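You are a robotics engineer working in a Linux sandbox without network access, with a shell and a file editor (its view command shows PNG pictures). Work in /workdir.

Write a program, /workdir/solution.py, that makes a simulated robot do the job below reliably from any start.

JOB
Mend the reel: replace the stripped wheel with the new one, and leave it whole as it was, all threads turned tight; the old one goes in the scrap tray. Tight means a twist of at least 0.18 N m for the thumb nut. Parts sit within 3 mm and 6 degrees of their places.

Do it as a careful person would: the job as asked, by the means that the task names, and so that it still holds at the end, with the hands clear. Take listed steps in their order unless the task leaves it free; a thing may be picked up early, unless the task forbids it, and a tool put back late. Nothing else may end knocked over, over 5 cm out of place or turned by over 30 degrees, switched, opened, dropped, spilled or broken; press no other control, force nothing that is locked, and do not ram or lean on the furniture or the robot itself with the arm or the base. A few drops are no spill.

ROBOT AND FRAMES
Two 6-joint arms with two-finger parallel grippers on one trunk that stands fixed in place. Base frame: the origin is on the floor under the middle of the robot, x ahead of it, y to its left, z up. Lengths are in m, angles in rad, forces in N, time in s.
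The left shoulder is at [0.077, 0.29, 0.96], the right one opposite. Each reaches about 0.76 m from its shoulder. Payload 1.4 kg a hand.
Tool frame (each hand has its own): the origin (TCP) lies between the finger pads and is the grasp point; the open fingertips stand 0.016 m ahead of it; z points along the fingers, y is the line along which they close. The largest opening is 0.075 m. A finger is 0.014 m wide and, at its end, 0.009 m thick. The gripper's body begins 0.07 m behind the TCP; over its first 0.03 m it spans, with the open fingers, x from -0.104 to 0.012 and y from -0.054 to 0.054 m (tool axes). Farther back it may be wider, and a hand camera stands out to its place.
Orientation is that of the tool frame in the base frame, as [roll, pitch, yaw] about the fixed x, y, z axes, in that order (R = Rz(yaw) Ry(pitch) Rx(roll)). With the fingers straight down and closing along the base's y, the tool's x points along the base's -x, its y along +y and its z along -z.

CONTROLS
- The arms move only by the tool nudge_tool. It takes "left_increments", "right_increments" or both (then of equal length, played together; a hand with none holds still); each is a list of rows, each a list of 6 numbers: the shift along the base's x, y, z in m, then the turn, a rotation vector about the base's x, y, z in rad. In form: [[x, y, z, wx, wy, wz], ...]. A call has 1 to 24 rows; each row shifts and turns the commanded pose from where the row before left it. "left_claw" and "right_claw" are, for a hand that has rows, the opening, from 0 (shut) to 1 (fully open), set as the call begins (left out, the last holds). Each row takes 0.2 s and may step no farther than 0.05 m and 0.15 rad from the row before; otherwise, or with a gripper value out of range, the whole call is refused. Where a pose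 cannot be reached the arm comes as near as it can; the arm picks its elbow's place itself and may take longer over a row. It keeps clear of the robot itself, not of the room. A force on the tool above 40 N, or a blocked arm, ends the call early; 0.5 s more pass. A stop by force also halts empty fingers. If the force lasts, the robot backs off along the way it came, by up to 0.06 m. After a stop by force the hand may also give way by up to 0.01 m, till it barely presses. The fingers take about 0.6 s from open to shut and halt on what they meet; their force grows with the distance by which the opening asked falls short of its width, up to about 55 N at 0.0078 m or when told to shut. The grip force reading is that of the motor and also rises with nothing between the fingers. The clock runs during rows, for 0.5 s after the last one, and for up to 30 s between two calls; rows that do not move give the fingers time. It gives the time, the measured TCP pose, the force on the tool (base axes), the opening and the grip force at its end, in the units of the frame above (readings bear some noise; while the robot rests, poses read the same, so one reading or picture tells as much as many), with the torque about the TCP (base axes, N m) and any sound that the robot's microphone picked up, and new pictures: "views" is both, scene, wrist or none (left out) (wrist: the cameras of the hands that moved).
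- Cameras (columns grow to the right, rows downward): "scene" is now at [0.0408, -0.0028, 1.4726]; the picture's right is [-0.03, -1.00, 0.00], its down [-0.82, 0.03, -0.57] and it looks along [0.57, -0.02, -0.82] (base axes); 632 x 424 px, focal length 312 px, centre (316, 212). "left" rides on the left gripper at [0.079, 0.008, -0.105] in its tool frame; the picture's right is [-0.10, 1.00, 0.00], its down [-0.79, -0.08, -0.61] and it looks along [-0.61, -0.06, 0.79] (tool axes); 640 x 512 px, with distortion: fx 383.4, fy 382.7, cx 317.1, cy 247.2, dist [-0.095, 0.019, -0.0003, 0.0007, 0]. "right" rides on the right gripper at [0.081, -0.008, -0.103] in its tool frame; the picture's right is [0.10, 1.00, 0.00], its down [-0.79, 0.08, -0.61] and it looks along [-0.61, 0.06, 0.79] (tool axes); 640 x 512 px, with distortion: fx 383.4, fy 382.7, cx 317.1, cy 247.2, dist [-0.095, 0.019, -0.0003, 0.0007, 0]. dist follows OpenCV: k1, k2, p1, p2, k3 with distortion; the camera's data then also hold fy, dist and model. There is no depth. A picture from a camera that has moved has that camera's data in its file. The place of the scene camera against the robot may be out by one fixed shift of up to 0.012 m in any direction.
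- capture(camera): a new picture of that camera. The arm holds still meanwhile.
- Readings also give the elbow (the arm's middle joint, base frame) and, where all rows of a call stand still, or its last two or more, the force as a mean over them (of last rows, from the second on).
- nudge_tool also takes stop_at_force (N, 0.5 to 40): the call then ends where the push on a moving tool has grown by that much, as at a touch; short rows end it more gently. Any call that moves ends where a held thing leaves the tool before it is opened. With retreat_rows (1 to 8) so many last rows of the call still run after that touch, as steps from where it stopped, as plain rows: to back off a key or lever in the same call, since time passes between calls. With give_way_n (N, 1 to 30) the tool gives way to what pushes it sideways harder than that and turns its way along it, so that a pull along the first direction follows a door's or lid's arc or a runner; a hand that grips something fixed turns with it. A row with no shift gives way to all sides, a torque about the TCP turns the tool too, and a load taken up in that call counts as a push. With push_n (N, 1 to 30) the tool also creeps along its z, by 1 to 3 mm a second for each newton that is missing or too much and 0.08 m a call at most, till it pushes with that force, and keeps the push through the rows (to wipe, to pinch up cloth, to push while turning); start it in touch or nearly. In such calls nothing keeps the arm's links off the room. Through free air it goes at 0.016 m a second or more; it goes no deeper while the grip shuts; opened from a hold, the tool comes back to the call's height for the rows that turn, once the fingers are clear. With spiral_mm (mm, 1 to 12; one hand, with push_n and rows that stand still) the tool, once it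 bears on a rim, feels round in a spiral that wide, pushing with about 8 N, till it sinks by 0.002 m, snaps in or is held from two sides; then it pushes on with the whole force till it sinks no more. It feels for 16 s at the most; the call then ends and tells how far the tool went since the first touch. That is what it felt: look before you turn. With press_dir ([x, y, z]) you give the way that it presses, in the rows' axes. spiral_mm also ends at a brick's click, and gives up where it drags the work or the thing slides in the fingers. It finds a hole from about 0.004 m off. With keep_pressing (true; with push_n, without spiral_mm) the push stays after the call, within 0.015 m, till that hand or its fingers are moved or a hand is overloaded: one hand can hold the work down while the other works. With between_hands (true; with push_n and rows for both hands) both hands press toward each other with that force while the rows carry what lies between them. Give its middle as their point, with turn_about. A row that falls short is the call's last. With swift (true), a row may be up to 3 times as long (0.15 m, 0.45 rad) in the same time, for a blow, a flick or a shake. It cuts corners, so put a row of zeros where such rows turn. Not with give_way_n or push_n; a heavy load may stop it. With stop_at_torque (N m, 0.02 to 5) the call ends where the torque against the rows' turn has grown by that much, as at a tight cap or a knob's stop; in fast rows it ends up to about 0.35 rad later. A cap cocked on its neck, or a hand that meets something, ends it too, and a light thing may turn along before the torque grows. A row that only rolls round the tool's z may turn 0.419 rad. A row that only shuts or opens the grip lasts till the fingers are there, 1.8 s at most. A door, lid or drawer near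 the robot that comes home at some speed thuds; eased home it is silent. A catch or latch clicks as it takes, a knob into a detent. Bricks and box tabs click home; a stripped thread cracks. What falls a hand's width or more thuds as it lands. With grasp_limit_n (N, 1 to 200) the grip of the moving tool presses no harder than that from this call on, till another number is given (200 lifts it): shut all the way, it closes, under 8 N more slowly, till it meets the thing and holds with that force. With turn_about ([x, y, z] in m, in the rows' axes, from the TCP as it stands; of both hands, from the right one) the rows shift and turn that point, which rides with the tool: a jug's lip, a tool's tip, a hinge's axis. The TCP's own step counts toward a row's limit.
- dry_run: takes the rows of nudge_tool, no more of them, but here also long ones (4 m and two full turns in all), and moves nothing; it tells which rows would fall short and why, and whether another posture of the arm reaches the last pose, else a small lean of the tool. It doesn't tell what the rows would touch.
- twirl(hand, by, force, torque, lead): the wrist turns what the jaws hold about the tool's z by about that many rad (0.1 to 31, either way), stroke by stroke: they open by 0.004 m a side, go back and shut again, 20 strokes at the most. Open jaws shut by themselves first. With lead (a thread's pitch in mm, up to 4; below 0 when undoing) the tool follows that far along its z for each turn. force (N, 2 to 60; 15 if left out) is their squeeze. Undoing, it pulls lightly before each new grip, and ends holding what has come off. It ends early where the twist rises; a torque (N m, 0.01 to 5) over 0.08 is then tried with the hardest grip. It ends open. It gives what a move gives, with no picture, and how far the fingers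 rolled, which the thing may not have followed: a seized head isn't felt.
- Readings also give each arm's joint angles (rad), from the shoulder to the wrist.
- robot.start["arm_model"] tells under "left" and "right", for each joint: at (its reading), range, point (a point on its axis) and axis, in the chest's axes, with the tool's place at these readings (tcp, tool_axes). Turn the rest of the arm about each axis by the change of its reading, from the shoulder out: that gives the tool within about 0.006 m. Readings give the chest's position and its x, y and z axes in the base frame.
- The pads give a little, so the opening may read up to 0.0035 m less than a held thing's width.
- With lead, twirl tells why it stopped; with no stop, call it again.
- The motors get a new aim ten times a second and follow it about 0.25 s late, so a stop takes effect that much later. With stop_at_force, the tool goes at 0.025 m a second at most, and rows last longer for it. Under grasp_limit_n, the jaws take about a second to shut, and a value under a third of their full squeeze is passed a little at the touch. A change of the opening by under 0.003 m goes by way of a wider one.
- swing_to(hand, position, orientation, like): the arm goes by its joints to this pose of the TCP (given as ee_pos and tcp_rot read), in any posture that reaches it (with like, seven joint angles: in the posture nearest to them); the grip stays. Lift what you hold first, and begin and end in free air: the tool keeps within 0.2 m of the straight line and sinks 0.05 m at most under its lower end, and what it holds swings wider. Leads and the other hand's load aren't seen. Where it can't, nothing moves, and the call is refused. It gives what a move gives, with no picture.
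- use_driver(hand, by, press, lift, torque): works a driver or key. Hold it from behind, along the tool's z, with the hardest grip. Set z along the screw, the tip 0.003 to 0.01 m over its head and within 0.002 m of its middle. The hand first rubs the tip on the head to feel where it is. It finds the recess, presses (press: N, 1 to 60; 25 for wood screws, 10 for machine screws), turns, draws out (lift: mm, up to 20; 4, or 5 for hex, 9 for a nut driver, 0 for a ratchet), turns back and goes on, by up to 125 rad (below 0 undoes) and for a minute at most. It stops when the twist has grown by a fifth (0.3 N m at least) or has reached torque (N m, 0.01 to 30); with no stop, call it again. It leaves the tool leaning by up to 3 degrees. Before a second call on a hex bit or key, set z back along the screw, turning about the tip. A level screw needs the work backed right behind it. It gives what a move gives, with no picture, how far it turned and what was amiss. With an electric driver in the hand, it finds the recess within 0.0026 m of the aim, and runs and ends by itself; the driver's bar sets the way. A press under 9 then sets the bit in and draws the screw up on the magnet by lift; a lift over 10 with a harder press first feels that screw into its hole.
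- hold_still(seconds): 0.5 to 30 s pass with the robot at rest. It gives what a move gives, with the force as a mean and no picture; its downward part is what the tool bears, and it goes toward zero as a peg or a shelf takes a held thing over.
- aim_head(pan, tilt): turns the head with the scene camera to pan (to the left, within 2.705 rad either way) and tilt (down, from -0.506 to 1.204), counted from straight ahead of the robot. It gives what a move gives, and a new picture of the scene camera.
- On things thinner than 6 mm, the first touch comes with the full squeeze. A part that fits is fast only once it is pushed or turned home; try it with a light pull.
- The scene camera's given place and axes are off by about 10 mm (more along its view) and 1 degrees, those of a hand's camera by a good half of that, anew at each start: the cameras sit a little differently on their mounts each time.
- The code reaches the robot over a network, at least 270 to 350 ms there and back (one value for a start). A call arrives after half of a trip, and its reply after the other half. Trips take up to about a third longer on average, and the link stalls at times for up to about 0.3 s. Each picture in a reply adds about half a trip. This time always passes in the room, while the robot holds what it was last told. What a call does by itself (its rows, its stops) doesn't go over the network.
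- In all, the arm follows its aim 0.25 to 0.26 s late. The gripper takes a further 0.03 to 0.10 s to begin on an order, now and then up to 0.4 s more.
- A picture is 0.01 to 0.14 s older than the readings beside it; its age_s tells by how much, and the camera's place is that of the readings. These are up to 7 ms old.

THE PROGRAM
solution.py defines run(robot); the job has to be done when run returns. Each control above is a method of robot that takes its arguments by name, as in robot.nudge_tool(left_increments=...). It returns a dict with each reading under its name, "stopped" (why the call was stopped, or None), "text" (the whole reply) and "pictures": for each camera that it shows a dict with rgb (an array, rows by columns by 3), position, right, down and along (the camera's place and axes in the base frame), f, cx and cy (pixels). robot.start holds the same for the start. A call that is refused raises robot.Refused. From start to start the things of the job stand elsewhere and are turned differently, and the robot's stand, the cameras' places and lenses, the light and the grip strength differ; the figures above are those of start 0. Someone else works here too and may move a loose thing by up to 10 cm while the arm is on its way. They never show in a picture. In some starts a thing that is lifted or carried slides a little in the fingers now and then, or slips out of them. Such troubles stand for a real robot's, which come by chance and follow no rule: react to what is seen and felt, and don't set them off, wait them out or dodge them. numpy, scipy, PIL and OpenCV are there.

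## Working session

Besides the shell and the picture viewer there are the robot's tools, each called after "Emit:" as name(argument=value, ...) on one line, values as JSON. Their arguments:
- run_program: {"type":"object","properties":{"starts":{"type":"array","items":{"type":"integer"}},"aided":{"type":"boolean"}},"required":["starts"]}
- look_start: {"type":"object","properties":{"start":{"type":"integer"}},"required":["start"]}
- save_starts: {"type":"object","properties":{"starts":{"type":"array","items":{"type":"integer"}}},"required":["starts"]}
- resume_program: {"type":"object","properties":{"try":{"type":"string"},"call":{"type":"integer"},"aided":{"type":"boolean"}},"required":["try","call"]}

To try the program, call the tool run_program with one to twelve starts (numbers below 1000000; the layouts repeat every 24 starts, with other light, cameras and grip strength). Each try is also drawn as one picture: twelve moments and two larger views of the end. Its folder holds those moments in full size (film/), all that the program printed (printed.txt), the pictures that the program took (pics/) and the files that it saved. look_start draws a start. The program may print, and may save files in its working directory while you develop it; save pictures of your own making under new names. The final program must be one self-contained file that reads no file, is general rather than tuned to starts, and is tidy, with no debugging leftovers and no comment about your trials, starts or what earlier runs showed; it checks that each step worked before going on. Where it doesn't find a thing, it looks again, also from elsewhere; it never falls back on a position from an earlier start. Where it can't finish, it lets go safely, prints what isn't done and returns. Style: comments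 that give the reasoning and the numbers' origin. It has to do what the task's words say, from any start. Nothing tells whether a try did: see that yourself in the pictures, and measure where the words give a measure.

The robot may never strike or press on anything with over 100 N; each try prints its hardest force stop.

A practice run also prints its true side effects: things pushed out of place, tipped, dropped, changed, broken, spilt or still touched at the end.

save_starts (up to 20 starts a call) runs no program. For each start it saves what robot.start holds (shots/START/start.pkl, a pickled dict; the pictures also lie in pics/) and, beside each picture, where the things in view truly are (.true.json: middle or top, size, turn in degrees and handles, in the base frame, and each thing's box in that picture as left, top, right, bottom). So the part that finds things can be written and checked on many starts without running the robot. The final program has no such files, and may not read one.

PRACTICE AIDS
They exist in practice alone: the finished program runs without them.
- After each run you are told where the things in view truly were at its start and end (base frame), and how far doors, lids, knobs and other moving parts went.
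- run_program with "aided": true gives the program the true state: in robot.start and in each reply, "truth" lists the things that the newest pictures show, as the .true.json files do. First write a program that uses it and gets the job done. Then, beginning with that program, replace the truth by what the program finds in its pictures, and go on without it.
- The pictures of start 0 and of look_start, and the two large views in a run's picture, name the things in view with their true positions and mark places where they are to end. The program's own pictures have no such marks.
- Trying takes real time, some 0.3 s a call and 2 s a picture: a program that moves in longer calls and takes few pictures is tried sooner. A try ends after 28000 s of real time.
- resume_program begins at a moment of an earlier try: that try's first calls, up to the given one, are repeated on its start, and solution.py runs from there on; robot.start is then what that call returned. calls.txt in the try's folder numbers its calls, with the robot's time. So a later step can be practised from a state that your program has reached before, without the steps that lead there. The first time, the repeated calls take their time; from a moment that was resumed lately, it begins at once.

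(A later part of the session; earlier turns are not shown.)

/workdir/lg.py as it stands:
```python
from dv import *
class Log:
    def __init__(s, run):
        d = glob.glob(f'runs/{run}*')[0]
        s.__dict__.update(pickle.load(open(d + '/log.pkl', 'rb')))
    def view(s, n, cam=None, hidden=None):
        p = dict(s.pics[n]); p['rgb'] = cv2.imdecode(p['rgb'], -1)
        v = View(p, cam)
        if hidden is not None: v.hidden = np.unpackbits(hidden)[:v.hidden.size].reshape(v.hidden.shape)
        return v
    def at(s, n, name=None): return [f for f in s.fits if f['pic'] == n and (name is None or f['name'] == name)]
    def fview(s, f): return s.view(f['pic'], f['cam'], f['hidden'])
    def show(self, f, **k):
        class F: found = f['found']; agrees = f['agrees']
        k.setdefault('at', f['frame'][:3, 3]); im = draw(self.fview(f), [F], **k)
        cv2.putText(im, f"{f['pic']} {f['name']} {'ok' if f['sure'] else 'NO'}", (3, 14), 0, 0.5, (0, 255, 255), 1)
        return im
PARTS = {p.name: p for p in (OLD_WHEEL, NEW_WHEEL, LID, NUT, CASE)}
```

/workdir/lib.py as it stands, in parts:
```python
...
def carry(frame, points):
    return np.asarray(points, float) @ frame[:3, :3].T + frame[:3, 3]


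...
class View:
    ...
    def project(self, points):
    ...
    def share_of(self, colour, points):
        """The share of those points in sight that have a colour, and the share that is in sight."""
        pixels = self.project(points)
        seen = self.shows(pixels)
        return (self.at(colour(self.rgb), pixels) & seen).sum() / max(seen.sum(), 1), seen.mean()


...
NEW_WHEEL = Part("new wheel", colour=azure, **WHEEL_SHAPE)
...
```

Emit:
run_program(starts=[0,2,7,11], aided=true)

```text
start 0: the program ran to its end; ended at 1495 s after 734 calls; force stops 0; side effects: none; picture: runs/019_start0/film.png
truly, at the start (base frame, m): reel case middle [0.501, 0.03, 0.785], turned -90.0 degrees; new wheel middle [0.548, -0.18, 0.752], turned 139.0 degrees; reel lid middle [0.49, 0.03, 0.79], turned -90.0 degrees; thumb nut middle [0.49, 0.03, 0.809], turned -90.0 degrees; scrap tray top [0.6, 0.22, 0.744], turned -90.0 degrees; scrap tray middle [0.6, 0.22, 0.755], turned -90.0 degrees
truly, at the end (base frame, m): reel case middle [0.501, 0.031, 0.785], turned -92.0 degrees; reel lid middle [0.49, 0.032, 0.79], turned -94.0 degrees; thumb nut middle [0.49, 0.031, 0.809], turned -130.0 degrees; stripped wheel middle [0.579, 0.222, 0.756], turned -64.0 degrees; scrap tray top [0.6, 0.22, 0.744], turned -90.0 degrees
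721 1468.6] grip_nut left -0.574 0.298 30.000
[ 722 1472.3]       mv l 13 by[-1.12 -2.71  1.38] err[-1.5   0.11 -1.34] [-0.25  0.17 -0.4 ] w43.9 tw-0.07 
[ 723 1472.3]     plate ok  n85 sh0.93 st0.2 d[-0.18 -0.15  0.06] r[-0.05  0.01 -0.07] prior[1.51 1.51 1.51] sd[0.19 0.3  0.12]
[ 723 1472.3]     fit lid            ok  n73 sh0.78 st0.2 at[-0.33  1.59 39.02] tilt[-0.    0.01] d[0.14 0.13 0.02]  T[490.  32. 790.] y-94 t0
[ 723 1472.3]     fit thumb nut      ok  n64 sh0.83 st0.8 at[-0.23  1.37 61.53] tilt[ 0.65 -1.65] d[ 0.1  -0.22 -0.32]  T[490.  31. 809.] y-126 t0
[ 724 1474.8]       mv l  3 by[ 1.67 -0.04  0.52] err[0.29 0.33 0.48] [0.16 0.   0.2 ] w43.9 tw-0.08 
[ 725 1477.2] turn_nut -0.574 -1.447 0.001
[ 726 1478.7]   !! nudge_tool stopped in row 3 (left hand): the torque grew by the amount asked; the commanded pose is now the measured one []
[ 726 1478.7]       mv l 14 by[ 0.93  3.19 -1.35] err[ 0.36 -5.44  1.57] [-0.91  0.1  92.11] w25.6 tw-0.12 contact
[ 726 1478.7]   turn_nut -> (-0.147, stopped in row 3 (left hand): the torque grew by the amount asked; the commanded pose is now the measured one)
[ 726 1478.7] turn_nut -0.574 0.073 0
[ 727 1480.1]       mv l  2 by[-2.51  2.82  0.  ] err[ 2.05 -0.75 -0.65] [-0.   -0.46  1.29] w25.6 tw0.20 contact
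[ 727 1480.1]   turn_nut -> (-0.065, None)
[ 727 1480.1] turn_nut -0.574 0.009 0
[ 728 1481.5]       mv l  2 by[-2.05  0.91  0.  ] err[ 3.07 -0.21  0.36] [-0.35 -0.62  2.93] w25.6 tw0.41 contact
[ 728 1481.5]   turn_nut -> (-0.036, None)
[ 728 1481.5] leave_post
[ 731 1486.2]       mv l  5 by[ 0.    0.   15.82] err[-2.21  1.27 -4.46] [0.46 0.77 0.01] w44.0 tw0.02 
[ 732 1488.7]       mv l  7 by[ 2.21 -1.27 20.27] err[-0.29  0.15  0.57] [0.08 0.11 0.02] w44.0 tw0.03 
[ 733 1488.7]     plate ok  n79 sh1.00 st0.4 d[-0.34 -0.21 -0.34] r[ 0.13 -0.03 -0.02] prior[1.52 1.52 1.52] sd[0.6  0.39 0.17]
[ 733 1488.7]     fit lid            ok  n79 sh0.81 st0.2 at[-0.37  1.74 38.99] tilt[0.01 0.  ] d[-0.04  0.15 -0.01]  T[490.  32. 790.] y-94 t0
[ 733 1488.7]     fit thumb nut      ok  n62 sh0.81 st0.6 at[-0.33  1.58 61.42] tilt[ 0.66 -1.66] d[ 0.04 -0.17 -0.11]  T[490.  31. 809.] y-130 t0
[ 734 1494.6]       mv l 20 by[-234.68  351.89  143.64] err[ 1.63 -0.52  4.36] [ 0.74 -0.84  0.28] w44.0 tw0.07 
[ 734 1494.6] END real 1230 cpu 95 [array([ 2.61,  0.44,  0.  ,  0.2 ,  0.52,  0.54,  3.96, 16.86,  7.83,  4.99,  3.39,  4.67]), array([ 2.51,  0.56,  0.05,  0.  ,  0.72,  1.09,  3.63, 14.35,  7.33,  4.19,  4.86,  6.49])]

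start 2: the program ran to its end; ended at 588 s after 237 calls; force stops 0; side effects: none; picture: runs/019_start2/film.png
truly, at the start (base frame, m): reel case middle [0.501, 0.03, 0.785], turned -90.0 degrees; new wheel middle [0.611, -0.06, 0.752], turned -140.0 degrees; reel lid middle [0.49, 0.03, 0.79], turned -90.0 degrees; thumb nut middle [0.49, 0.03, 0.809], turned -90.0 degrees; scrap tray top [0.6, 0.22, 0.744], turned -90.0 degrees; scrap tray middle [0.6, 0.22, 0.755], turned -90.0 degrees
truly, at the end (base frame, m): reel case middle [0.5, 0.029, 0.785], turned -89.0 degrees; new wheel middle [0.611, -0.06, 0.752], turned -140.0 degrees; reel lid middle [0.414, 0.209, 0.751], turned -70.0 degrees; thumb nut middle [0.477, 0.159, 0.747], turned 133.0 degrees; stripped wheel middle [0.587, 0.223, 0.756], turned -64.0 degrees; scrap tray top [0.6, 0.22, 0.744], turned -90.0 degrees; leaflet middle [0.795, 0.058, 0.873], turned -90.0 degrees; scrap tray middle [0.6, 0.22, 0.755], turned -90.0 degrees
7] err[0.36 2.92 4.21] [-0.04 -0.8   0.31] w40.0 tw-0.04 
[ 229  570.5]   seek -> [605. -67. 742.]
[ 229  570.5] route new wheel [605. -67. 742.] False
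[ 229  570.5]   route -> (right, 0.611, 0.404, partial)
[ 229  570.5] take_from_bench right new wheel [605. -67. 742.] 0.404 0.611
[ 230  577.7]       mv r 23 by[ 349.3   307.87 -196.01] err[-1.33 -1.66 -2.21] [-0.11  0.27 -0.3 ] w40.0 tw-0.06 
[ 232  579.5]     plate NO  n20 sh0.77 st0.9 d[2.38 4.58 2.7 ] r[ 0.34 -0.05  0.22] prior[3.94 6.62 4.96] sd[0.96 1.45 1.59]
[ 232  579.5]     fit new wheel      ok  n107 sh0.85 st1.3 at[123.4  -84.82   2.33] tilt[-0.44 -0.4 ] d[4.06 4.75 2.33]  T[611. -60. 752.] y-140 t0
[ 233  582.5]       mv r  4 by[  5.53   6.   -15.1 ] err[2.67 0.06 3.06] [ 0.   -0.62 -0.01] w74.9 tw0.04 
[ 234  582.5]     fit new wheel      ok  n112 sh0.89 st0.9 at[124.12 -85.03   2.4 ] tilt[-0.64 -0.53] d[ 0.72 -0.21  2.4 ]  T[611. -60. 752.] y-140 t0
[ 236  587.2]       mv r  3 by[ -1.38  -0.54 -14.53] err[-1.79 -2.11 -3.11] [-0.31  0.57 -0.03] w39.9 tw0.00 
[ 237  587.2]     plate NO  n24 sh0.89 st0.8 d[2.85 2.27 3.6 ] r[ 0.25 -0.1   0.05] prior[4.57 7.05 5.14] sd[1.06 1.68 1.17]
[ 237  587.2]     fit new wheel      NO  n102 sh0.83 st1.0 at[125.19 -86.04   2.27] tilt[-1.13 -0.62] d[ 1.08 -1.01  2.27]  T[611. -60. 752.] y-140 t0
Trouble: the new wheel is not where it was.
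[ 237  587.2] CRASH                      ~^^^^^^^^^^^^^^^
  File "solution.py", line 1646, in mend
    self.next_step()
    ~~~~~~~~~~~~~~^^
  File "solution.py", line 1637, in next_step
    self.move({CASE: NEW_WHEEL, NEW_WHEEL: LID, LID: NUT}[top])
    ~~~~~~~~~^^^^^^^^^^^^^^^^^^^^^^^^^^^^^^^^^^^^^^^^^^^^^^^^^^
  File "solution.py", line 1728, in g
    _say(name, *map(_brief, a)); r = f(self, *a, **k)
                                     ~^^^^^^^^^^^^^^^
  File "solution.py", line 1589, in move
    self.take_from_bench(arm, part, place, yaw, lean)
    ~~~~~~~~~~~~~~~~~~~~^^^^^^^^^^^^^^^^^^^^^^^^^^^^^
  File "solution.py", line 1728, in g
    _say(name, *map(_brief, a)); r = f(self, *a, **k)
                                     ~^^^^^^^^^^^^^^^
  File "solution.py", line 1385, in take_from_bench
    raise Trouble(f"the {part.name} is not where it was")
<run_path>.Trouble: the new wheel is not where it was

[ 237  587.2] END real 430 cpu 47 [array([ 0.  ,  0.01,  0.  ,  0.01,  0.  ,  0.  ,  3.17, 17.82,  6.34,  3.62,  6.04,  4.51]), array([ 1.83,  1.  ,  0.12,  0.  ,  0.87,  0.26,  3.12, 16.94,  7.83,  6.68,  4.77,  5.45])]

start 7: the program ran to its end; ended at 942 s after 390 calls; force stops 0; side effects: none; picture: runs/019_start7/film.png
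truly, at the start (base frame, m): reel case middle [0.501, -0.12, 0.785], turned -90.0 degrees; new wheel middle [0.595, -0.327, 0.752], turned -149.0 degrees; reel lid middle [0.49, -0.12, 0.79], turned -90.0 degrees; thumb nut middle [0.49, -0.12, 0.809], turned -90.0 degrees; scrap tray top [0.6, 0.07, 0.744], turned -90.0 degrees; scrap tray middle [0.6, 0.07, 0.755], turned -90.0 degrees
truly, at the end (base frame, m): reel case middle [0.501, -0.119, 0.785], turned -91.0 degrees; new wheel middle [0.49, -0.119, 0.77], turned -135.0 degrees; reel lid middle [0.49, -0.119, 0.79], turned -91.0 degrees; thumb nut middle [0.49, -0.119, 0.809], turned 95.0 degrees; stripped wheel middle [0.584, 0.06, 0.756], turned -76.0 degrees; scrap tray top [0.6, 0.07, 0.744], turned -90.0 degrees
-0.39  0.95 62.39] tilt[ 1.81 -0.5 ] d[ 0.24  0.08 -0.78]  T[ 490. -119.  810.] y175 t0
[ 378  916.3] turn_nut 0.420 -1.115 0.001
[ 379  922.1]   !! nudge_tool stopped in row 12 (right hand): the torque grew by the amount asked; the commanded pose is now the measured one []
[ 379  922.1]       mv r 23 by[-2.33  4.1  -1.61] err[ 0.09 -4.14  1.19] [-0.78  0.37 93.76] w25.7 tw-0.05 contact
[ 379  922.1]   turn_nut -> (-1.440, stopped in row 12 (right hand): the torque grew by the amount asked; the commanded pose is now the measured one)
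[ 379  922.1] turn_nut 0.420 0.434 0
[ 380  923.6]       mv r  2 by[-1.24  0.89 -0.02] err[ 0.58 -0.32  0.28] [-0.2  -0.33  2.03] w25.7 tw0.24 contact
[ 380  923.6]   turn_nut -> (-0.052, None)
[ 380  923.6] turn_nut 0.420 0.382 0
[ 381  925.1]       mv r  2 by[-0.63  0.43 -0.01] err[0.92 0.02 0.05] [-0.13 -0.17  2.47] w25.7 tw0.33 contact
[ 381  925.1]   turn_nut -> (-0.044, None)
[ 381  925.1] turn_nut 0.420 0.338 0
[ 382  926.6]       mv r  2 by[-0.96  0.09 -0.01] err[1.02 0.03 0.39] [-0.04 -0.29  2.51] w25.7 tw0.37 contact
[ 382  926.6]   turn_nut -> (-0.044, None)
[ 382  926.6] turn_nut 0.420 0.294 0
[ 383  928.0]       mv r  2 by[-1.05  0.08 -0.01] err[ 0.91 -0.15 -0.54] [-0.05 -0.24  3.06] w25.7 tw0.33 contact
[ 383  928.0]   turn_nut -> (-0.034, None)
[ 383  928.0] turn_nut 0.420 0.260 0
[ 384  929.5]       mv r  2 by[-0.93  0.23 -0.01] err[ 0.77 -0.11  0.02] [-0.04 -0.13  3.03] w25.7 tw0.39 contact
[ 384  929.5]   turn_nut -> (-0.034, None)
[ 384  929.5] leave_post
[ 387  934.2]       mv r  5 by[ 0.    0.   14.04] err[ 0.33  0.54 -0.18] [ 0.16 -0.07  0.31] w43.8 tw-0.06 
[ 388  936.3]       mv r  5 by[-0.33 -0.54 14.22] err[-0.69  0.08 -1.44] [0.02 0.23 0.31] w43.8 tw0.03 
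[ 389  936.3]     plate ok  n85 sh0.89 st0.2 d[-0.06  0.09  0.12] r[-0.03 -0.04 -0.07] prior[1.51 1.51 1.51] sd[0.32 0.4  0.2 ]
[ 389  936.3]     fit lid            ok  n88 sh0.87 st0.3 at[-0.11  0.79 38.99] tilt[ 0.01 -0.  ] d[ 0.53 -0.09 -0.01]  T[ 490. -119.  790.] y-91 t0
[ 389  936.3]     fit thumb nut      ok  n60 sh0.79 st0.5 at[-0.19  0.87 62.03] tilt[ 1.47 -0.52] d[-0.09  0.08 -0.35]  T[ 490. -119.  809.] y95 t0
[ 390  942.1]       mv r 18 by[-241.   -274.77  124.18] err[-0.11  1.75  2.44] [ 0.11 -0.48  0.26] w43.8 tw0.01 
[ 390  942.1] END real 739 cpu 58 [array([ 2.51,  0.98,  0.52,  0.3 ,  0.46,  0.  ,  4.11, 15.95,  7.66,  6.36,  4.81,  4.93]), array([ 0.22,  0.  ,  0.  ,  0.  ,  0.03,  0.  ,  3.4 , 11.91,  7.94,  3.81,  3.58,  4.1 ])]

start 11: the program ran to its end; ended at 951 s after 400 calls; force stops 0; side effects: none; picture: runs/019_start11/film.png
truly, at the start (base frame, m): reel case middle [0.446, -0.05, 0.785], turned -135.0 degrees; new wheel middle [0.526, -0.145, 0.752], turned -78.0 degrees; reel lid middle [0.438, -0.042, 0.79], turned -135.0 degrees; thumb nut middle [0.438, -0.042, 0.809], turned -135.0 degrees; scrap tray top [0.651, 0.014, 0.744], turned -135.0 degrees; leaflet middle [0.671, -0.237, 0.873], turned -133.0 degrees
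truly, at the end (base frame, m): reel case middle [0.447, -0.049, 0.785], turned -137.0 degrees; reel lid middle [0.439, -0.041, 0.79], turned -135.0 degrees; thumb nut middle [0.439, -0.041, 0.809], turned 61.0 degrees; stripped wheel middle [0.63, 0.027, 0.756], turned -116.0 degrees; scrap tray top [0.651, 0.014, 0.744], turned -135.0 degrees
 0.63] err[0.25 0.42 0.2 ] [-0.08 -0.17  0.39] w43.9 tw-0.04 
[ 389  925.2]     plate ok  n69 sh0.91 st0.2 d[-0.19 -0.15 -0.04] r[-0.04 -0.01  0.02] prior[1.51 1.51 1.5 ] sd[0.31 0.3  0.12]
[ 389  925.2]     fit lid            ok  n81 sh0.86 st0.4 at[ 0.58  1.26 39.01] tilt[-0.02  0.  ] d[-0.59 -0.24  0.01]  T[439. -41. 790.] y-135 t0
[ 389  925.2]     fit thumb nut      ok  n62 sh0.82 st0.7 at[ 0.66  1.3  61.98] tilt[-0.2  -1.06] d[ 0.08  0.04 -0.64]  T[439. -41. 810.] y142 t0
[ 390  928.5] turn_nut 0.614 -0.922 0.001
[ 391  933.3]   !! nudge_tool stopped in row 10 (right hand): the torque grew by the amount asked; the commanded pose is now the measured one []
[ 391  933.3]       mv r 23 by[-2.72  3.54 -1.61] err[-0.02 -3.89  1.67] [ -0.    -0.29 104.1 ] w25.9 tw-0.01 contact
[ 391  933.3]   turn_nut -> (-1.261, stopped in row 10 (right hand): the torque grew by the amount asked; the commanded pose is now the measured one)
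[ 391  933.3] turn_nut 0.614 0.808 0
[ 392  934.7]       mv r  2 by[-0.19  0.15 -0.01] err[ 0.23  0.58 -0.31] [ 0.01 -0.04  1.72] w25.9 tw0.26 contact
[ 392  934.7]   turn_nut -> (-0.057, None)
[ 392  934.7] turn_nut 0.614 0.750 0
[ 393  936.2]       mv r  2 by[-0.33 -0.48 -0.02] err[0.51 0.71 0.5 ] [ 0.07 -0.08  1.99] w25.9 tw0.29 contact
[ 393  936.2]   turn_nut -> (-0.052, None)
[ 393  936.2] turn_nut 0.614 0.698 0
[ 394  937.6]       mv r  2 by[-0.6  -0.61 -0.01] err[ 0.55  0.72 -0.02] [ 0.09 -0.04  2.36] w25.9 tw0.39 contact
[ 394  937.6]   turn_nut -> (-0.046, None)
[ 394  937.6] leave_post
[ 397  942.5]       mv r  5 by[ 0.    0.   14.85] err[ 0.04 -0.13 -2.96] [-0.32  0.4   0.02] w43.9 tw0.00 
[ 398  944.8]       mv r  6 by[-0.04  0.13 17.81] err[1.45 1.02 2.23] [ 0.15 -0.19  0.05] w43.9 tw0.02 
[ 399  944.8]     plate ok  n65 sh1.00 st0.2 d[-0.03  0.24  0.01] r[ 0.06 -0.02 -0.  ] prior[1.52 1.53 1.51] sd[0.61 0.54 0.28]
[ 399  944.8]     fit lid            ok  n78 sh0.80 st0.5 at[ 1.02  1.69 38.96] tilt[0.01 0.02] d[ 0.44  0.43 -0.04]  T[439. -41. 790.] y-135 t0
[ 399  944.8]     fit thumb nut      ok  n60 sh0.78 st0.4 at[ 1.07  1.65 61.41] tilt[-0.15 -0.79] d[ 0.04 -0.03 -0.57]  T[439. -41. 809.] y61 t0
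[ 400  950.6]       mv r 19 by[-197.58 -353.57  124.98] err[0.01 1.84 0.53] [0.07 0.09 0.04] w43.9 tw-0.01 
[ 400  950.6] END real 744 cpu 61 [array([ 2.76,  0.55,  0.28,  0.15,  0.72,  0.18,  4.33, 14.78,  7.16,  6.34,  4.55,  5.  ]), array([ 0.98,  0.5 ,  0.03,  0.01,  0.73,  0.96,  3.6 , 18.43,  6.28,  6.2 ,  3.53,  6.37])]
```

```bash
cd /workdir; for d in runs/019*; do echo == $d; grep -E "Trouble|TRUTH|CRASH|Error|END|held up|!!" $d/printed.txt | cut -c1-260; done
```

```text
== runs/019_start0
The thumb nut is held up 7 mm above its seat; lining it up again.
The thumb nut is held up 7 mm above its seat; lining it up again.
The thumb nut is held up 7 mm above its seat; lining it up again.
The thumb nut is held up 7 mm above its seat; lining it up again.
The thumb nut is held up 6 mm above its seat; lining it up again.
Trouble: the thumb nut does not go onto the post.
[ 499  992.5] TRUTH {'reel case': ([501.0, 29.0, 785.0], 0), 'new wheel': ([490.0, 29.0, 770.0], 0), 'reel lid': ([490.0, 28.0, 790.0], 0), 'thumb nut': ([492.0, 28.0, 829.0], 0), 'scrap tray': ([600.0, 220.0, 755.0], 0), 'leaflet': ([785.0, -70.0, 873.0], 0),
[ 500  992.5] TRUTH {'reel case': ([501.0, 29.0, 785.0], 0), 'new wheel': ([490.0, 29.0, 770.0], 0), 'reel lid': ([490.0, 28.0, 790.0], 0), 'thumb nut': ([492.0, 28.0, 829.0], 0), 'scrap tray': ([600.0, 220.0, 755.0], 0), 'leaflet': ([785.0, -70.0, 873.0], 0),
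The thumb nut is held up 7 mm above its seat; lining it up again.
The thumb nut is held up 7 mm above its seat; lining it up again.
The thumb nut is held up 7 mm above its seat; lining it up again.
[ 716 1461.7]   !! nudge_tool stopped in row 13 (left hand): the torque grew by the amount asked; the commanded pose is now the measured one []
[ 726 1478.7]   !! nudge_tool stopped in row 3 (left hand): the torque grew by the amount asked; the commanded pose is now the measured one []
[ 734 1494.6] END real 1230 cpu 95 [array([ 2.61,  0.44,  0.  ,  0.2 ,  0.52,  0.54,  3.96, 16.86,  7.83,  4.99,  3.39,  4.67]), array([ 2.51,  0.56,  0.05,  0.  ,  0.72,  1.09,  3.63, 14.35,  7.33,  4.19,  4.86,  6.49])]
== runs/019_start11
[ 391  933.3]   !! nudge_tool stopped in row 10 (right hand): the torque grew by the amount asked; the commanded pose is now the measured one []
[ 400  950.6] END real 744 cpu 61 [array([ 2.76,  0.55,  0.28,  0.15,  0.72,  0.18,  4.33, 14.78,  7.16,  6.34,  4.55,  5.  ]), array([ 0.98,  0.5 ,  0.03,  0.01,  0.73,  0.96,  3.6 , 18.43,  6.28,  6.2 ,  3.53,  6.37])]
== runs/019_start2
Trouble: the new wheel is not where it was.
[ 182  460.8] TRUTH {'reel case': ([500.0, 29.0, 785.0], 0), 'new wheel': ([611.0, -60.0, 752.0], 0), 'reel lid': ([414.0, 209.0, 751.0], 0), 'thumb nut': ([477.0, 159.0, 747.0], 0), 'scrap tray': ([600.0, 220.0, 755.0], 0), 'leaflet': ([795.0, 58.0, 873.0], 0
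[ 183  460.8] TRUTH {'reel case': ([500.0, 29.0, 785.0], 0), 'new wheel': ([611.0, -60.0, 752.0], 0), 'reel lid': ([414.0, 209.0, 751.0], 0), 'thumb nut': ([477.0, 159.0, 747.0], 0), 'scrap tray': ([600.0, 220.0, 755.0], 0), 'leaflet': ([795.0, 58.0, 873.0], 0
Trouble: the new wheel is not where it was.
[ 195  491.3] TRUTH {'reel case': ([500.0, 29.0, 785.0], 0), 'new wheel': ([611.0, -60.0, 752.0], 0), 'reel lid': ([414.0, 209.0, 751.0], 0), 'thumb nut': ([477.0, 159.0, 747.0], 0), 'scrap tray': ([600.0, 220.0, 755.0], 0), 'leaflet': ([795.0, 58.0, 873.0], 0
[ 196  491.3] TRUTH {'reel case': ([500.0, 29.0, 785.0], 0), 'new wheel': ([611.0, -60.0, 752.0], 0), 'reel lid': ([414.0, 209.0, 751.0], 0), 'thumb nut': ([477.0, 159.0, 747.0], 0), 'scrap tray': ([600.0, 220.0, 755.0], 0), 'leaflet': ([795.0, 58.0, 873.0], 0
Trouble: the new wheel is not where it was.
[ 209  523.9] TRUTH {'reel case': ([500.0, 29.0, 785.0], 0), 'new wheel': ([611.0, -60.0, 752.0], 0), 'reel lid': ([414.0, 209.0, 751.0], 0), 'thumb nut': ([477.0, 159.0, 747.0], 0), 'scrap tray': ([600.0, 220.0, 755.0], 0), 'leaflet': ([795.0, 58.0, 873.0], 0
[ 210  523.9] TRUTH {'reel case': ([500.0, 29.0, 785.0], 0), 'new wheel': ([611.0, -60.0, 752.0], 0), 'reel lid': ([414.0, 209.0, 751.0], 0), 'thumb nut': ([477.0, 159.0, 747.0], 0), 'scrap tray': ([600.0, 220.0, 755.0], 0), 'leaflet': ([795.0, 58.0, 873.0], 0
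Trouble: the new wheel is not where it was.
[ 223  555.5] TRUTH {'reel case': ([500.0, 29.0, 785.0], 0), 'new wheel': ([611.0, -60.0, 752.0], 0), 'reel lid': ([414.0, 209.0, 751.0], 0), 'thumb nut': ([477.0, 159.0, 747.0], 0), 'scrap tray': ([600.0, 220.0, 755.0], 0), 'leaflet': ([795.0, 58.0, 873.0], 0
[ 224  555.5] TRUTH {'reel case': ([500.0, 29.0, 785.0], 0), 'new wheel': ([611.0, -60.0, 752.0], 0), 'reel lid': ([414.0, 209.0, 751.0], 0), 'thumb nut': ([477.0, 159.0, 747.0], 0), 'scrap tray': ([600.0, 220.0, 755.0], 0), 'leaflet': ([795.0, 58.0, 873.0], 0
Trouble: the new wheel is not where it was.
[ 237  587.2] CRASH                      ~^^^^^^^^^^^^^^^
    raise Trouble(f"the {part.name} is not where it was")
<run_path>.Trouble: the new wheel is not where it was
[ 237  587.2] END real 430 cpu 47 [array([ 0.  ,  0.01,  0.  ,  0.01,  0.  ,  0.  ,  3.17, 17.82,  6.34,  3.62,  6.04,  4.51]), array([ 1.83,  1.  ,  0.12,  0.  ,  0.87,  0.26,  3.12, 16.94,  7.83,  6.68,  4.77,  5.45])]
== runs/019_start7
The thumb nut is held up 6 mm above its seat; lining it up again.
[ 379  922.1]   !! nudge_tool stopped in row 12 (right hand): the torque grew by the amount asked; the commanded pose is now the measured one []
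[ 390  942.1] END real 739 cpu 58 [array([ 2.51,  0.98,  0.52,  0.3 ,  0.46,  0.  ,  4.11, 15.95,  7.66,  6.36,  4.81,  4.93]), array([ 0.22,  0.  ,  0.  ,  0.  ,  0.03,  0.  ,  3.4 , 11.91,  7.94,  3.81,  3.58,  4.1 ])]
```

```bash
cd /workdir && cat > t17.py <<'E'
from lg import *
L=Log('019_start2')
ims=[]
for n in (232,234,237):
    f=L.at(n,'new wheel')[0]; v=L.fview(f)
    print(n,v.share_of(azure,carry(f['frame'],NEW_WHEEL.face)), v.at(v.rgb,v.project(carry(f['frame'],NEW_WHEEL.face)))[::4])
    ims.append(L.show(f,s=3,half=70))
cv2.imwrite('o.png',np.hstack(ims))
E
python t17.py; awk '/move thumb nut/{c++} c>=2' runs/019_start0/printed.txt | grep -v "plate ok" | cut -c1-170 | head -120
```

```text
232 (np.float64(1.0), np.float64(1.0)) [[51. 60. 93.]
 [52. 61. 92.]
 [48. 59. 90.]
 [46. 57. 89.]
 [46. 56. 89.]
 [47. 56. 89.]]
234 (np.float64(0.5416666666666666), np.float64(1.0)) [[60. 66. 93.]
 [59. 66. 94.]
 [57. 65. 92.]
 [55. 65. 98.]
 [54. 65. 99.]
 [56. 62. 91.]]
237 (np.float64(0.0), np.float64(1.0)) [[ 75.  76. 100.]
 [ 82.  84. 108.]
 [ 80.  80.  92.]
 [ 73.  75.  92.]
 [ 70.  69.  86.]
 [ 74.  72.  90.]]
[ 409  848.0] move thumb nut
[ 409  848.0] seek thumb nut function
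[ 409  848.0] look_over_bench 0
[ 410  854.2]       mv l 20 by[-232.31  353.93  143.13] err[-0.09 -0.84  4.57] [ 0.11 -0.86 -0.03] w42.3 tw-0.05 
[ 411  855.5]   seek -> [490. 153. 741.]
[ 411  855.5] route thumb nut [490. 153. 741.] False
[ 411  855.5]   route -> (left, 0.262, -0.330, partial)
[ 411  855.5] take_from_bench left thumb nut [490. 153. 741.] -0.330 0.262
[ 412  860.8]       mv l 18 by[ 237.52 -225.75 -201.43] err[-0.58  1.7  -0.91] [ 0.03 -0.19  0.33] w42.3 tw0.07 
[ 414  862.4]     fit thumb nut      ok  n57 sh0.74 st0.7 at[ -0.62 125.83   0.02] tilt[-0.11 -0.03] d[-5.83 -0.43  0.02]  T[491. 156. 747.] y-86 t0
[ 415  865.2]       mv l  4 by[ -7.66  -0.68 -19.62] err[ 0.91 -1.65  1.41] [ 0.12 -0.08 -0.22] w55.6 tw-0.06 
[ 416  865.2]     fit thumb nut      ok  n64 sh0.83 st0.8 at[ -1.33 125.96   1.16] tilt[-0.62  0.28] d[-0.71  0.13  1.16]  T[491. 156. 747.] y-86 t0
[ 418  870.3]       mv l  3 by[ -1.16   2.13 -12.1 ] err[ 0.   -0.25 -0.54] [ 0.05  0.3  -0.05] w44.1 tw0.00 
[ 419  870.3]     fit thumb nut      ok  n59 sh0.77 st0.8 at[ -1.2  126.3    1.23] tilt[-1.16  0.59] d[0.13 0.34 1.23]  T[491. 156. 747.] y-86 t0
[ 420  873.2]       mv l  3 by[ 0.07  0.96 -5.57] err[ 0.46  0.15 -0.52] [-0.08  0.05  0.11] w44.1 tw0.03 
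[ 422  877.6]       mv l  5 by[ 0.  0. 12.] err[ 0.44 -0.51 -2.2 ] [-0.09  0.06 -0.03] w26.3 tw0.03 
[ 423  877.6]     fit thumb nut      ok  n40 sh0.82 st1.0 at[ -0.14 126.03  11.1 ] tilt[-0.74  0.44] d[0.46 0.12 0.01]  T[492. 156. 758.] y-86 t0
[ 424  881.2]       mv l  9 by[ 0.  0. 28.] err[ 0.47 -0.17 -0.96] [ 0.02  0.04 -0.03] w26.3 tw-0.01 
[ 424  881.2] set_on_post -0.575
[ 425  884.8]       mv l 12 by[   0.41 -126.76   54.42] err[-0.3  -0.27  0.58] [0.11 0.01 0.11] w26.3 tw0.04 
[ 425  884.8] line_up -0.575 0.001
[ 426  884.8]     fit thumb nut      ok  n40 sh0.82 st1.1 at[-0.35 -1.95 93.14] tilt[ 0.43 -0.42] d[ 0.17  0.03 -0.11]  T[491.  27. 840.] y-100 t1
[ 426  884.8]     fit lid            ok  n96 sh0.76 st0.4 at[ 0.12 -1.61 38.95] tilt[ 0.01 -0.03] d[-0.1   0.13 -0.05]  T[490.  28. 790.] y-90 t0
[ 427  887.4]       mv l  4 by[  0.34   0.47 -14.18] err[ 0.42 -0.12  0.77] [ 0.06  0.09 -0.12] w26.3 tw0.05 
[ 428  889.0]       mv l  3 by[-0.42  0.12 -0.77] err[-0.28  0.45 -2.37] [ 0.14  0.09 -0.07] w26.3 tw0.00 
[ 429  890.6]       mv l  3 by[ 0.28 -0.45  2.37] err[0.46 0.08 2.31] [ 0.14  0.05 -0.06] w26.3 tw-0.01 
[ 430  892.3]       mv l  3 by[-0.46 -0.08 -2.31] err[-0.58  0.63 -2.23] [ 0.16  0.11 -0.1 ] w26.3 tw0.02 
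[ 431  892.3]     fit thumb nut      ok  n36 sh0.73 st1.2 at[-0.6  -1.11 76.8 ] tilt[ 0.38 -0.1 ] d[ 0.08 -0.04 -0.06]  T[491.  28. 823.] y-100 t0
[ 431  892.3]     fit lid            ok  n95 sh0.85 st0.3 at[ 0.3  -1.43 38.98] tilt[-0.   -0.02] d[ 0.18  0.18 -0.02]  T[490.  28. 790.] y-90 t0
[ 432  894.8]       mv l  3 by[ 0.78 -0.3   2.17] err[-0.39  0.44 -2.14] [ 0.09  0.18 -0.07] w26.3 tw0.02 
[ 433  896.5]       mv l  3 by[ 0.39 -0.44  2.14] err[-0.53  0.42  0.29] [ 0.06  0.19 -0.09] w26.3 tw0.00 
[ 434  898.1]       mv l  3 by[ 0.53 -0.42 -0.29] err[-0.04  0.07 -1.95] [-0.1  -0.05 -0.09] w26.3 tw0.05 
[ 435  899.8]       mv l  3 by[ 0.04 -0.07  1.95] err[-0.79  0.53 -1.5 ] [ 0.06  0.19 -0.04] w26.3 tw0.04 
[ 436  899.8]     fit thumb nut      ok  n37 sh0.76 st1.2 at[-0.41 -0.9  77.52] tilt[ 0.12 -0.05] d[ 0.13 -0.05 -0.12]  T[491.  28. 824.] y-100 t0
[ 436  899.8]     fit lid            ok  n91 sh0.78 st0.5 at[ 0.05 -1.72 38.93] tilt[ 0.01 -0.02] d[-0.25 -0.28 -0.07]  T[490.  28. 790.] y-90 t0
[ 437  902.3]       mv l  3 by[ 0.43 -0.8   1.48] err[ 0.48 -0.01  1.81] [-0.1  -0.04 -0.1 ] w26.3 tw0.02 
[ 438  903.9]       mv l  3 by[-0.48  0.01 -1.81] err[0.11 0.38 1.57] [-0.01  0.02 -0.06] w26.3 tw0.03 
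[ 439  905.6]       mv l  3 by[-0.11 -0.38 -1.57] err[ 0.13  0.19 -1.55] [-0.08 -0.08 -0.07] w26.3 tw-0.03 
[ 440  907.2]       mv l  3 by[-0.13 -0.19  1.55] err[ 0.99 -0.22  2.52] [-0.07 -0.08 -0.05] w26.3 tw0.00 
[ 441  907.2]     fit thumb nut      ok  n40 sh0.82 st1.3 at[ 1.01 -1.95 81.61] tilt[-0.01 -0.03] d[ 0.07 -0.04 -0.06]  T[492.  27. 828.] y-100 t0
[ 441  907.2]     fit lid            ok  n88 sh0.77 st0.4 at[ 0.29 -1.71 38.96] tilt[ 0.   -0.02] d[ 0.24  0.01 -0.04]  T[490.  28. 790.] y-90 t0
[ 442  909.7]       mv l  3 by[-0.72  0.25 -2.61] err[ 1.06 -0.47  0.3 ] [-0.09 -0.21 -0.1 ] w26.3 tw-0.03 
[ 443  911.3]       mv l  3 by[-1.06  0.47 -0.3 ] err[-1.24  0.93 -0.04] [ 0.24  0.33 -0.1 ] w26.3 tw0.00 
[ 444  913.0]       mv l  3 by[ 1.24 -0.93  0.04] err[0.23 0.02 0.16] [ 0.01 -0.04 -0.1 ] w26.3 tw0.01 
[ 445  913.0]     fit thumb nut      ok  n35 sh0.71 st1.0 at[ 0.49 -1.61 79.16] tilt[-0.23  0.17] d[ 0.06 -0.03 -0.05]  T[492.  28. 825.] y-100 t0
[ 445  913.0]     fit lid            ok  n91 sh0.81 st0.2 at[ 0.56 -1.85 39.01] tilt[-0.    0.01] d[ 0.27 -0.15  0.01]  T[490.  28. 790.] y-90 t0
[ 445  913.0] lower [482.  27. 829.] 0.004
[ 446  915.5]       mv l  3 by[ 0.15 -0.3  -4.  ] err[ 1.75 -0.74  2.2 ] [-0.23 -0.35 -0.09] w26.3 tw0.05 contact
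[ 447  917.2]       mv l  3 by[-1.75  0.74 -4.  ] err[ 2.06 -0.88  3.36] [-0.3  -0.5  -0.12] w26.3 tw0.01 contact
[ 448  918.9]       mv l  3 by[-2.06  0.88 -5.5 ] err[ 2.02 -0.85  5.43] [-0.3  -0.51  0.  ] w26.3 tw-0.03 contact
[ 448  918.9]   lower -> 0.007
The thumb nut is held up 7 mm above its seat; lining it up again.
[ 449  920.5]       mv l  3 by[0.   0.   4.32] err[ 1.57 -1.1   2.4 ] [-0.26 -0.35 -0.07] w26.3 tw0.00 
[ 449  920.5] line_up -0.575 0.001
[ 450  920.5]     fit thumb nut      ok  n42 sh0.86 st1.4 at[ 4.54 -3.97 83.33] tilt[-0.57  0.35] d[ 0.18 -0.07 -0.09]  T[496.  25. 829.] y-100 t1
[ 450  920.5]     fit lid            ok  n98 sh0.78 st0.2 at[ 0.44 -1.75 39.  ] tilt[-0.01 -0.01] d[-0.12  0.1  -0.  ]  T[490.  28. 790.] y-89 t0
[ 451  923.0]       mv l  3 by[-3.92  2.1  -0.28] err[-1.7   1.18 -1.84] [ 0.14  0.3  -0.08] w26.3 tw0.04 
[ 452  924.6]       mv l  3 by[ 1.7  -1.18 -2.16] err[ 1.72 -0.77  2.28] [-0.28 -0.44 -0.02] w26.3 tw0.00 
[ 453  926.3]       mv l  3 by[-1.72  0.77 -2.28] err[-1.17  1.   -1.07] [ 0.14  0.24 -0.05] w26.3 tw0.00 
[ 454  927.9]       mv l  3 by[ 1.17 -1.    1.07] err[ 0.9  -0.3  -0.06] [-0.01  0.03 -0.03] w26.3 tw0.04 
[ 455  929.6]       mv l  3 by[-0.9   0.3   0.06] err[ 0.73 -0.31 -1.87] [-0.11 -0.08 -0.04] w26.3 tw0.02 
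[ 456  929.6]     fit thumb nut      ok  n40 sh0.82 st1.2 at[ 1.21 -1.96 77.13] tilt[-0.31  0.13] d[ 0.16  0.05 -0.09]  T[493.  27. 824.] y-100 t0
[ 456  929.6]     fit lid            ok  n90 sh0.78 st0.3 at[ 0.26 -1.71 38.96] tilt[ 0.01 -0.02] d[-0.19  0.04 -0.04]  T[490.  28. 790.] y-89 t0
[ 457  932.1]       mv l  3 by[-0.85  0.2   1.9 ] err[ 0.    0.33 -0.22] [ 0.06 -0.   -0.03] w26.3 tw0.01 
[ 458  932.1]     fit thumb nut      ok  n39 sh0.80 st1.2 at[ 0.3  -1.34 78.71] tilt[ 0.01 -0.1 ] d[ 0.21  0.05 -0.09]  T[492.  28. 825.] y-100 t0
[ 458  932.1]     fit lid            ok  n87 sh0.79 st0.2 at[ 0.37 -1.85 38.99] tilt[ 0.01 -0.01] d[ 0.11 -0.15 -0.01]  T[490.  28. 790.] y-89 t0
[ 458  932.1] lower [481.  27. 829.] 0.004
[ 459  934.6]       mv l  3 by[ 0.07 -0.48 -4.  ] err[ 1.29 -0.16  2.14] [-0.09 -0.39 -0.02] w26.3 tw0.03 contact
[ 460  936.2]       mv l  3 by[-1.29  0.16 -4.  ] err[ 1.1  -0.27  3.77] [-0.14 -0.35 -0.04] w26.3 tw-0.03 contact
[ 461  937.9]       mv l  3 by[-1.1   0.27 -5.5 ] err[ 1.22 -0.28  5.59] [-0.13 -0.38 -0.03] w26.3 tw0.02 contact
[ 461  937.9]   lower -> 0.007
The thumb nut is held up 7 mm above its seat; lining it up again.
[ 462  939.5]       mv l  3 by[0.   0.   4.26] err[-0.4   0.27 -0.14] [ 0.11  0.19 -0.02] w26.3 tw-0.01 
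[ 462  939.5] line_up -0.575 0.001
[ 463  939.5]     fit thumb nut      ok  n39 sh0.80 st1.3 at[ 1.17 -1.84 80.84] tilt[-0.08  0.04] d[ 0.13  0.04 -0.09]  T[493.  27. 827.] y-100 t0
[ 463  939.5]     fit lid            ok  n93 sh0.82 st0.1 at[ 0.47 -1.91 38.99] tilt[ 0.   -0.01] d[ 0.1  -0.05 -0.01]  T[490.  28. 790.] y-89 t0
[ 464  942.0]       mv l  3 by[-0.67 -0.08 -1.83] err[ 1.05 -0.25  0.16] [-0.13 -0.23 -0.06] w26.3 tw0.01 
[ 465  943.6]       mv l  3 by[-1.05  0.25 -0.16] err[ 0.8  -0.03  3.13] [-0.01 -0.05 -0.04] w26.3 tw-0.01 
[ 466  945.3]       mv l  3 by[-0.8   0.03 -3.13] err[ 1.29 -0.34  3.23] [-0.14 -0.24 -0.03] w26.3 tw0.00 
[ 467  946.9]       mv l  3 by[-1.29  0.34 -3.23] err[-0.94  0.87 -3.26] [ 0.08  0.16 -0.04] w26.3 tw0.01 
[ 468  946.9]     fit thumb nut      ok  n37 sh0.76 st1.2 at[-0.54 -1.06 75.86] tilt[ 0.16 -0.11] d[ 0.06 -0.01 -0.05]  T[491.  28. 822.] y-100 t0
[ 468  946.9]     fit lid            ok  n100 sh0.88 st0.5 at[ 0.22 -1.68 38.93] tilt[ 0.   -0.02] d[-0.25  0.23 -0.07]  T[490.  28. 790.] y-89 t0
[ 469  949.3]       mv l  3 by[ 0.71 -0.59  3.13] err[-0.56  0.62 -0.3 ] [ 0.1   0.08 -0.02] w26.3 tw-0.02 
[ 470  950.9]       mv l  3 by[ 0.56 -0.62  0.3 ] err[ 1.15 -0.43  1.24] [-0.08 -0.2  -0.03] w26.3 tw0.02 
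[ 471  952.6]       mv l  3 by[-1.15  0.43 -1.24] err[ 1.02 -0.41  0.93] [-0.15 -0.26 -0.01] w26.3 tw0.01 
[ 472  954.2]       mv l  3 by[-1.02  0.41 -0.93] err[-1.6   1.25 -0.2 ] [ 0.27  0.38 -0.04] w26.3 tw-0.01 
[ 473  954.2]     fit thumb nut      ok  n42 sh0.86 st1.3 at[-1.34 -0.43 78.77] tilt[ 0.38 -0.17] d[ 0.14  0.   -0.12]  T[490.  29. 825.] y-100 t0
[ 473  954.2]     fit lid            ok  n88 sh0.79 st0.4 at[ 0.41 -1.54 38.95] tilt[ 0.   -0.02] d[ 0.19  0.14 -0.05]  T[490.  28. 790.] y-89 t0
[ 474  956.8]       mv l  3 by[ 1.63 -1.06  0.2 ] err[ 0.67 -0.35 -1.17] [-0.15 -0.14 -0.03] w26.3 tw0.01 
[ 475  958.4]       mv l  3 by[-0.67  0.35  1.17] err[ 1.06 -0.57  1.9 ] [-0.16 -0.17 -0.03] w26.3 tw0.03 
[ 476  960.0]       mv l  3 by[-1.06  0.57 -1.9 ] err[-0.91  0.63 -2.52] [-0.    0.1  -0.05] w26.3 tw-0.01 
[ 477  961.7]       mv l  3 by[ 0.91 -0.63  2.52] err[-0.87  0.63 -2.82] [ 0.02  0.14 -0.03] w26.3 tw0.02 
[ 478  961.7]     fit thumb nut      ok  n38 sh0.78 st1.4 at[-0.5  -1.01 76.24] tilt[ 0.22 -0.12] d[ 0.17 -0.05 -0.11]  T[491.  28. 823.] y-100 t0
[ 478  961.7]     fit lid            ok  n92 sh0.86 st0.3 at[ 0.56 -1.61 38.97] tilt[ 0.   -0.02] d[ 0.15 -0.07 -0.03]  T[490.  28. 790.] y-89 t0
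[ 479  964.1]       mv l  3 by[ 0.99 -0.56  2.75] err[ 0.2  -0.18  2.47] [-0.01  0.02 -0.03] w26.3 tw-0.01 
[ 480  965.7]       mv l  3 by[-0.2   0.18 -2.47] err[ 0.79 -0.51  2.12] [-0.09 -0.14 -0.01] w26.3 tw-0.01 
[ 481  967.4]       mv l  3 by[-0.79  0.51 -2.12] err[-0.24  0.11 -0.61] [ 0.01  0.03 -0.02] w26.3 tw-0.03 
[ 482  967.4]     fit thumb nut      ok  n35 sh0.71 st1.2 at[ 0.21 -1.55 78.49] tilt[-0.14  0.12] d[ 0.11 -0.04 -0.07]  T[492.  28. 825.] y-101 t0
[ 482  967.4]     fit lid            ok  n97 sh0.85 st0.4 at[ 0.51 -1.65 38.94] tilt[-0.   -0.02] d[-0.05 -0.04 -0.06]  T[490.  28. 790.] y-89 t0
[ 482  967.4] lower [482.  27. 829.] 0.004
[ 483  969.8]       mv l  3 by[ 0.34 -0.14 -4.  ] err[ 1.67 -1.05  3.65] [-0.37 -0.55 -0.04] w26.3 tw-0.01 contact
[ 484  971.4]       mv l  3 by[-1.67  1.05 -5.5 ] err[ 0.98 -0.64  3.97] [-0.35 -0.52 -0.05] w26.3 tw0.00 contact
[ 484  971.4]   lower -> 0.007
The thumb nut is held up 7 mm above its seat; lining it up again.
[ 485  973.1]       mv l  3 by[0.   0.   4.36] err[-0.89  0.47 -1.9 ] [0.15 0.28 0.02] w26.3 tw0.01 
[ 485  973.1] line_up -0.575 0.001
[ 486  973.1]     fit thumb nut      ok  n41 sh0.84 st1.5 at[ 0.64 -1.88 78.97] tilt[0.04 0.08] d[ 0.13 -0.07 -0.09]  T[492.  27. 825.] y-101 t0
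[ 486  973.1]     fit lid            ok  n96 sh0.86 st0.2 at[ 0.61 -1.86 38.98] tilt[ 0. -0.] d[ 0.1  -0.22 -0.02]  T[490.  28. 790.] y-89 t0
[ 487  973.1]     fit thumb nut      ok  n36 sh0.73 st1.2 at[ 0.55 -1.77 79.01] tilt[-0.2   0.18] d[ 0.09  0.01 -0.06]  T[492.  27. 825.] y-101 t0
[ 487  973.1]     fit lid            ok  n99 sh0.84 st0.3 at[ 0.43 -1.78 38.97] tilt[ 0.01 -0.01] d[-0.18  0.08 -0.03]  T[490.  28. 790.] y-89 t0
[ 487  973.1] lower [482.  27. 829.] 0.004
[ 488  976.2]       mv l  3 by[-0.06 -0.07 -4.  ] err[ 1.98 -1.1   3.94] [-0.44 -0.63 -0.02] w26.3 tw0.03 contact
[ 489  977.9]       mv l  3 by[-1.98  1.1  -5.5 ] err[ 1.16 -0.5   3.49] [-0.27 -0.41 -0.06] w26.3 tw-0.04 contact
[ 490  979.5]       mv l  3 by[-1.16  0.5  -4.  ] err[ 1.08 -0.46  3.98] [-0.24 -0.35 -0.05] w26.3 tw0.02 contact
[ 491  981.2]       mv l  3 by[-1.08  0.46 -5.5 ] err[ 1.21 -0.51  5.41] [-0.24 -0.37 -0.06] w26.3 tw-0.02 contact
[ 491  981.2]   lower -> 0.007
The thumb nut is held up 7 mm above its seat; lining it up again.
[ 492  982.8]       mv l  3 by[0.   0.   4.16] err[ 0.44 -0.31  1.92] [0.01 0.05 0.04] w26.3 tw-0.01 
[ 492  982.8] line_up -0.575 0.001
[ 493  982.8]     fit thumb nut      ok  n36 sh0.73 st1.1 at[ 2.13 -2.51 82.8 ] tilt[-0.39  0.26] d[ 0.08  0.14 -0.04]  T[493.  27. 829.] y-101 t0
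```

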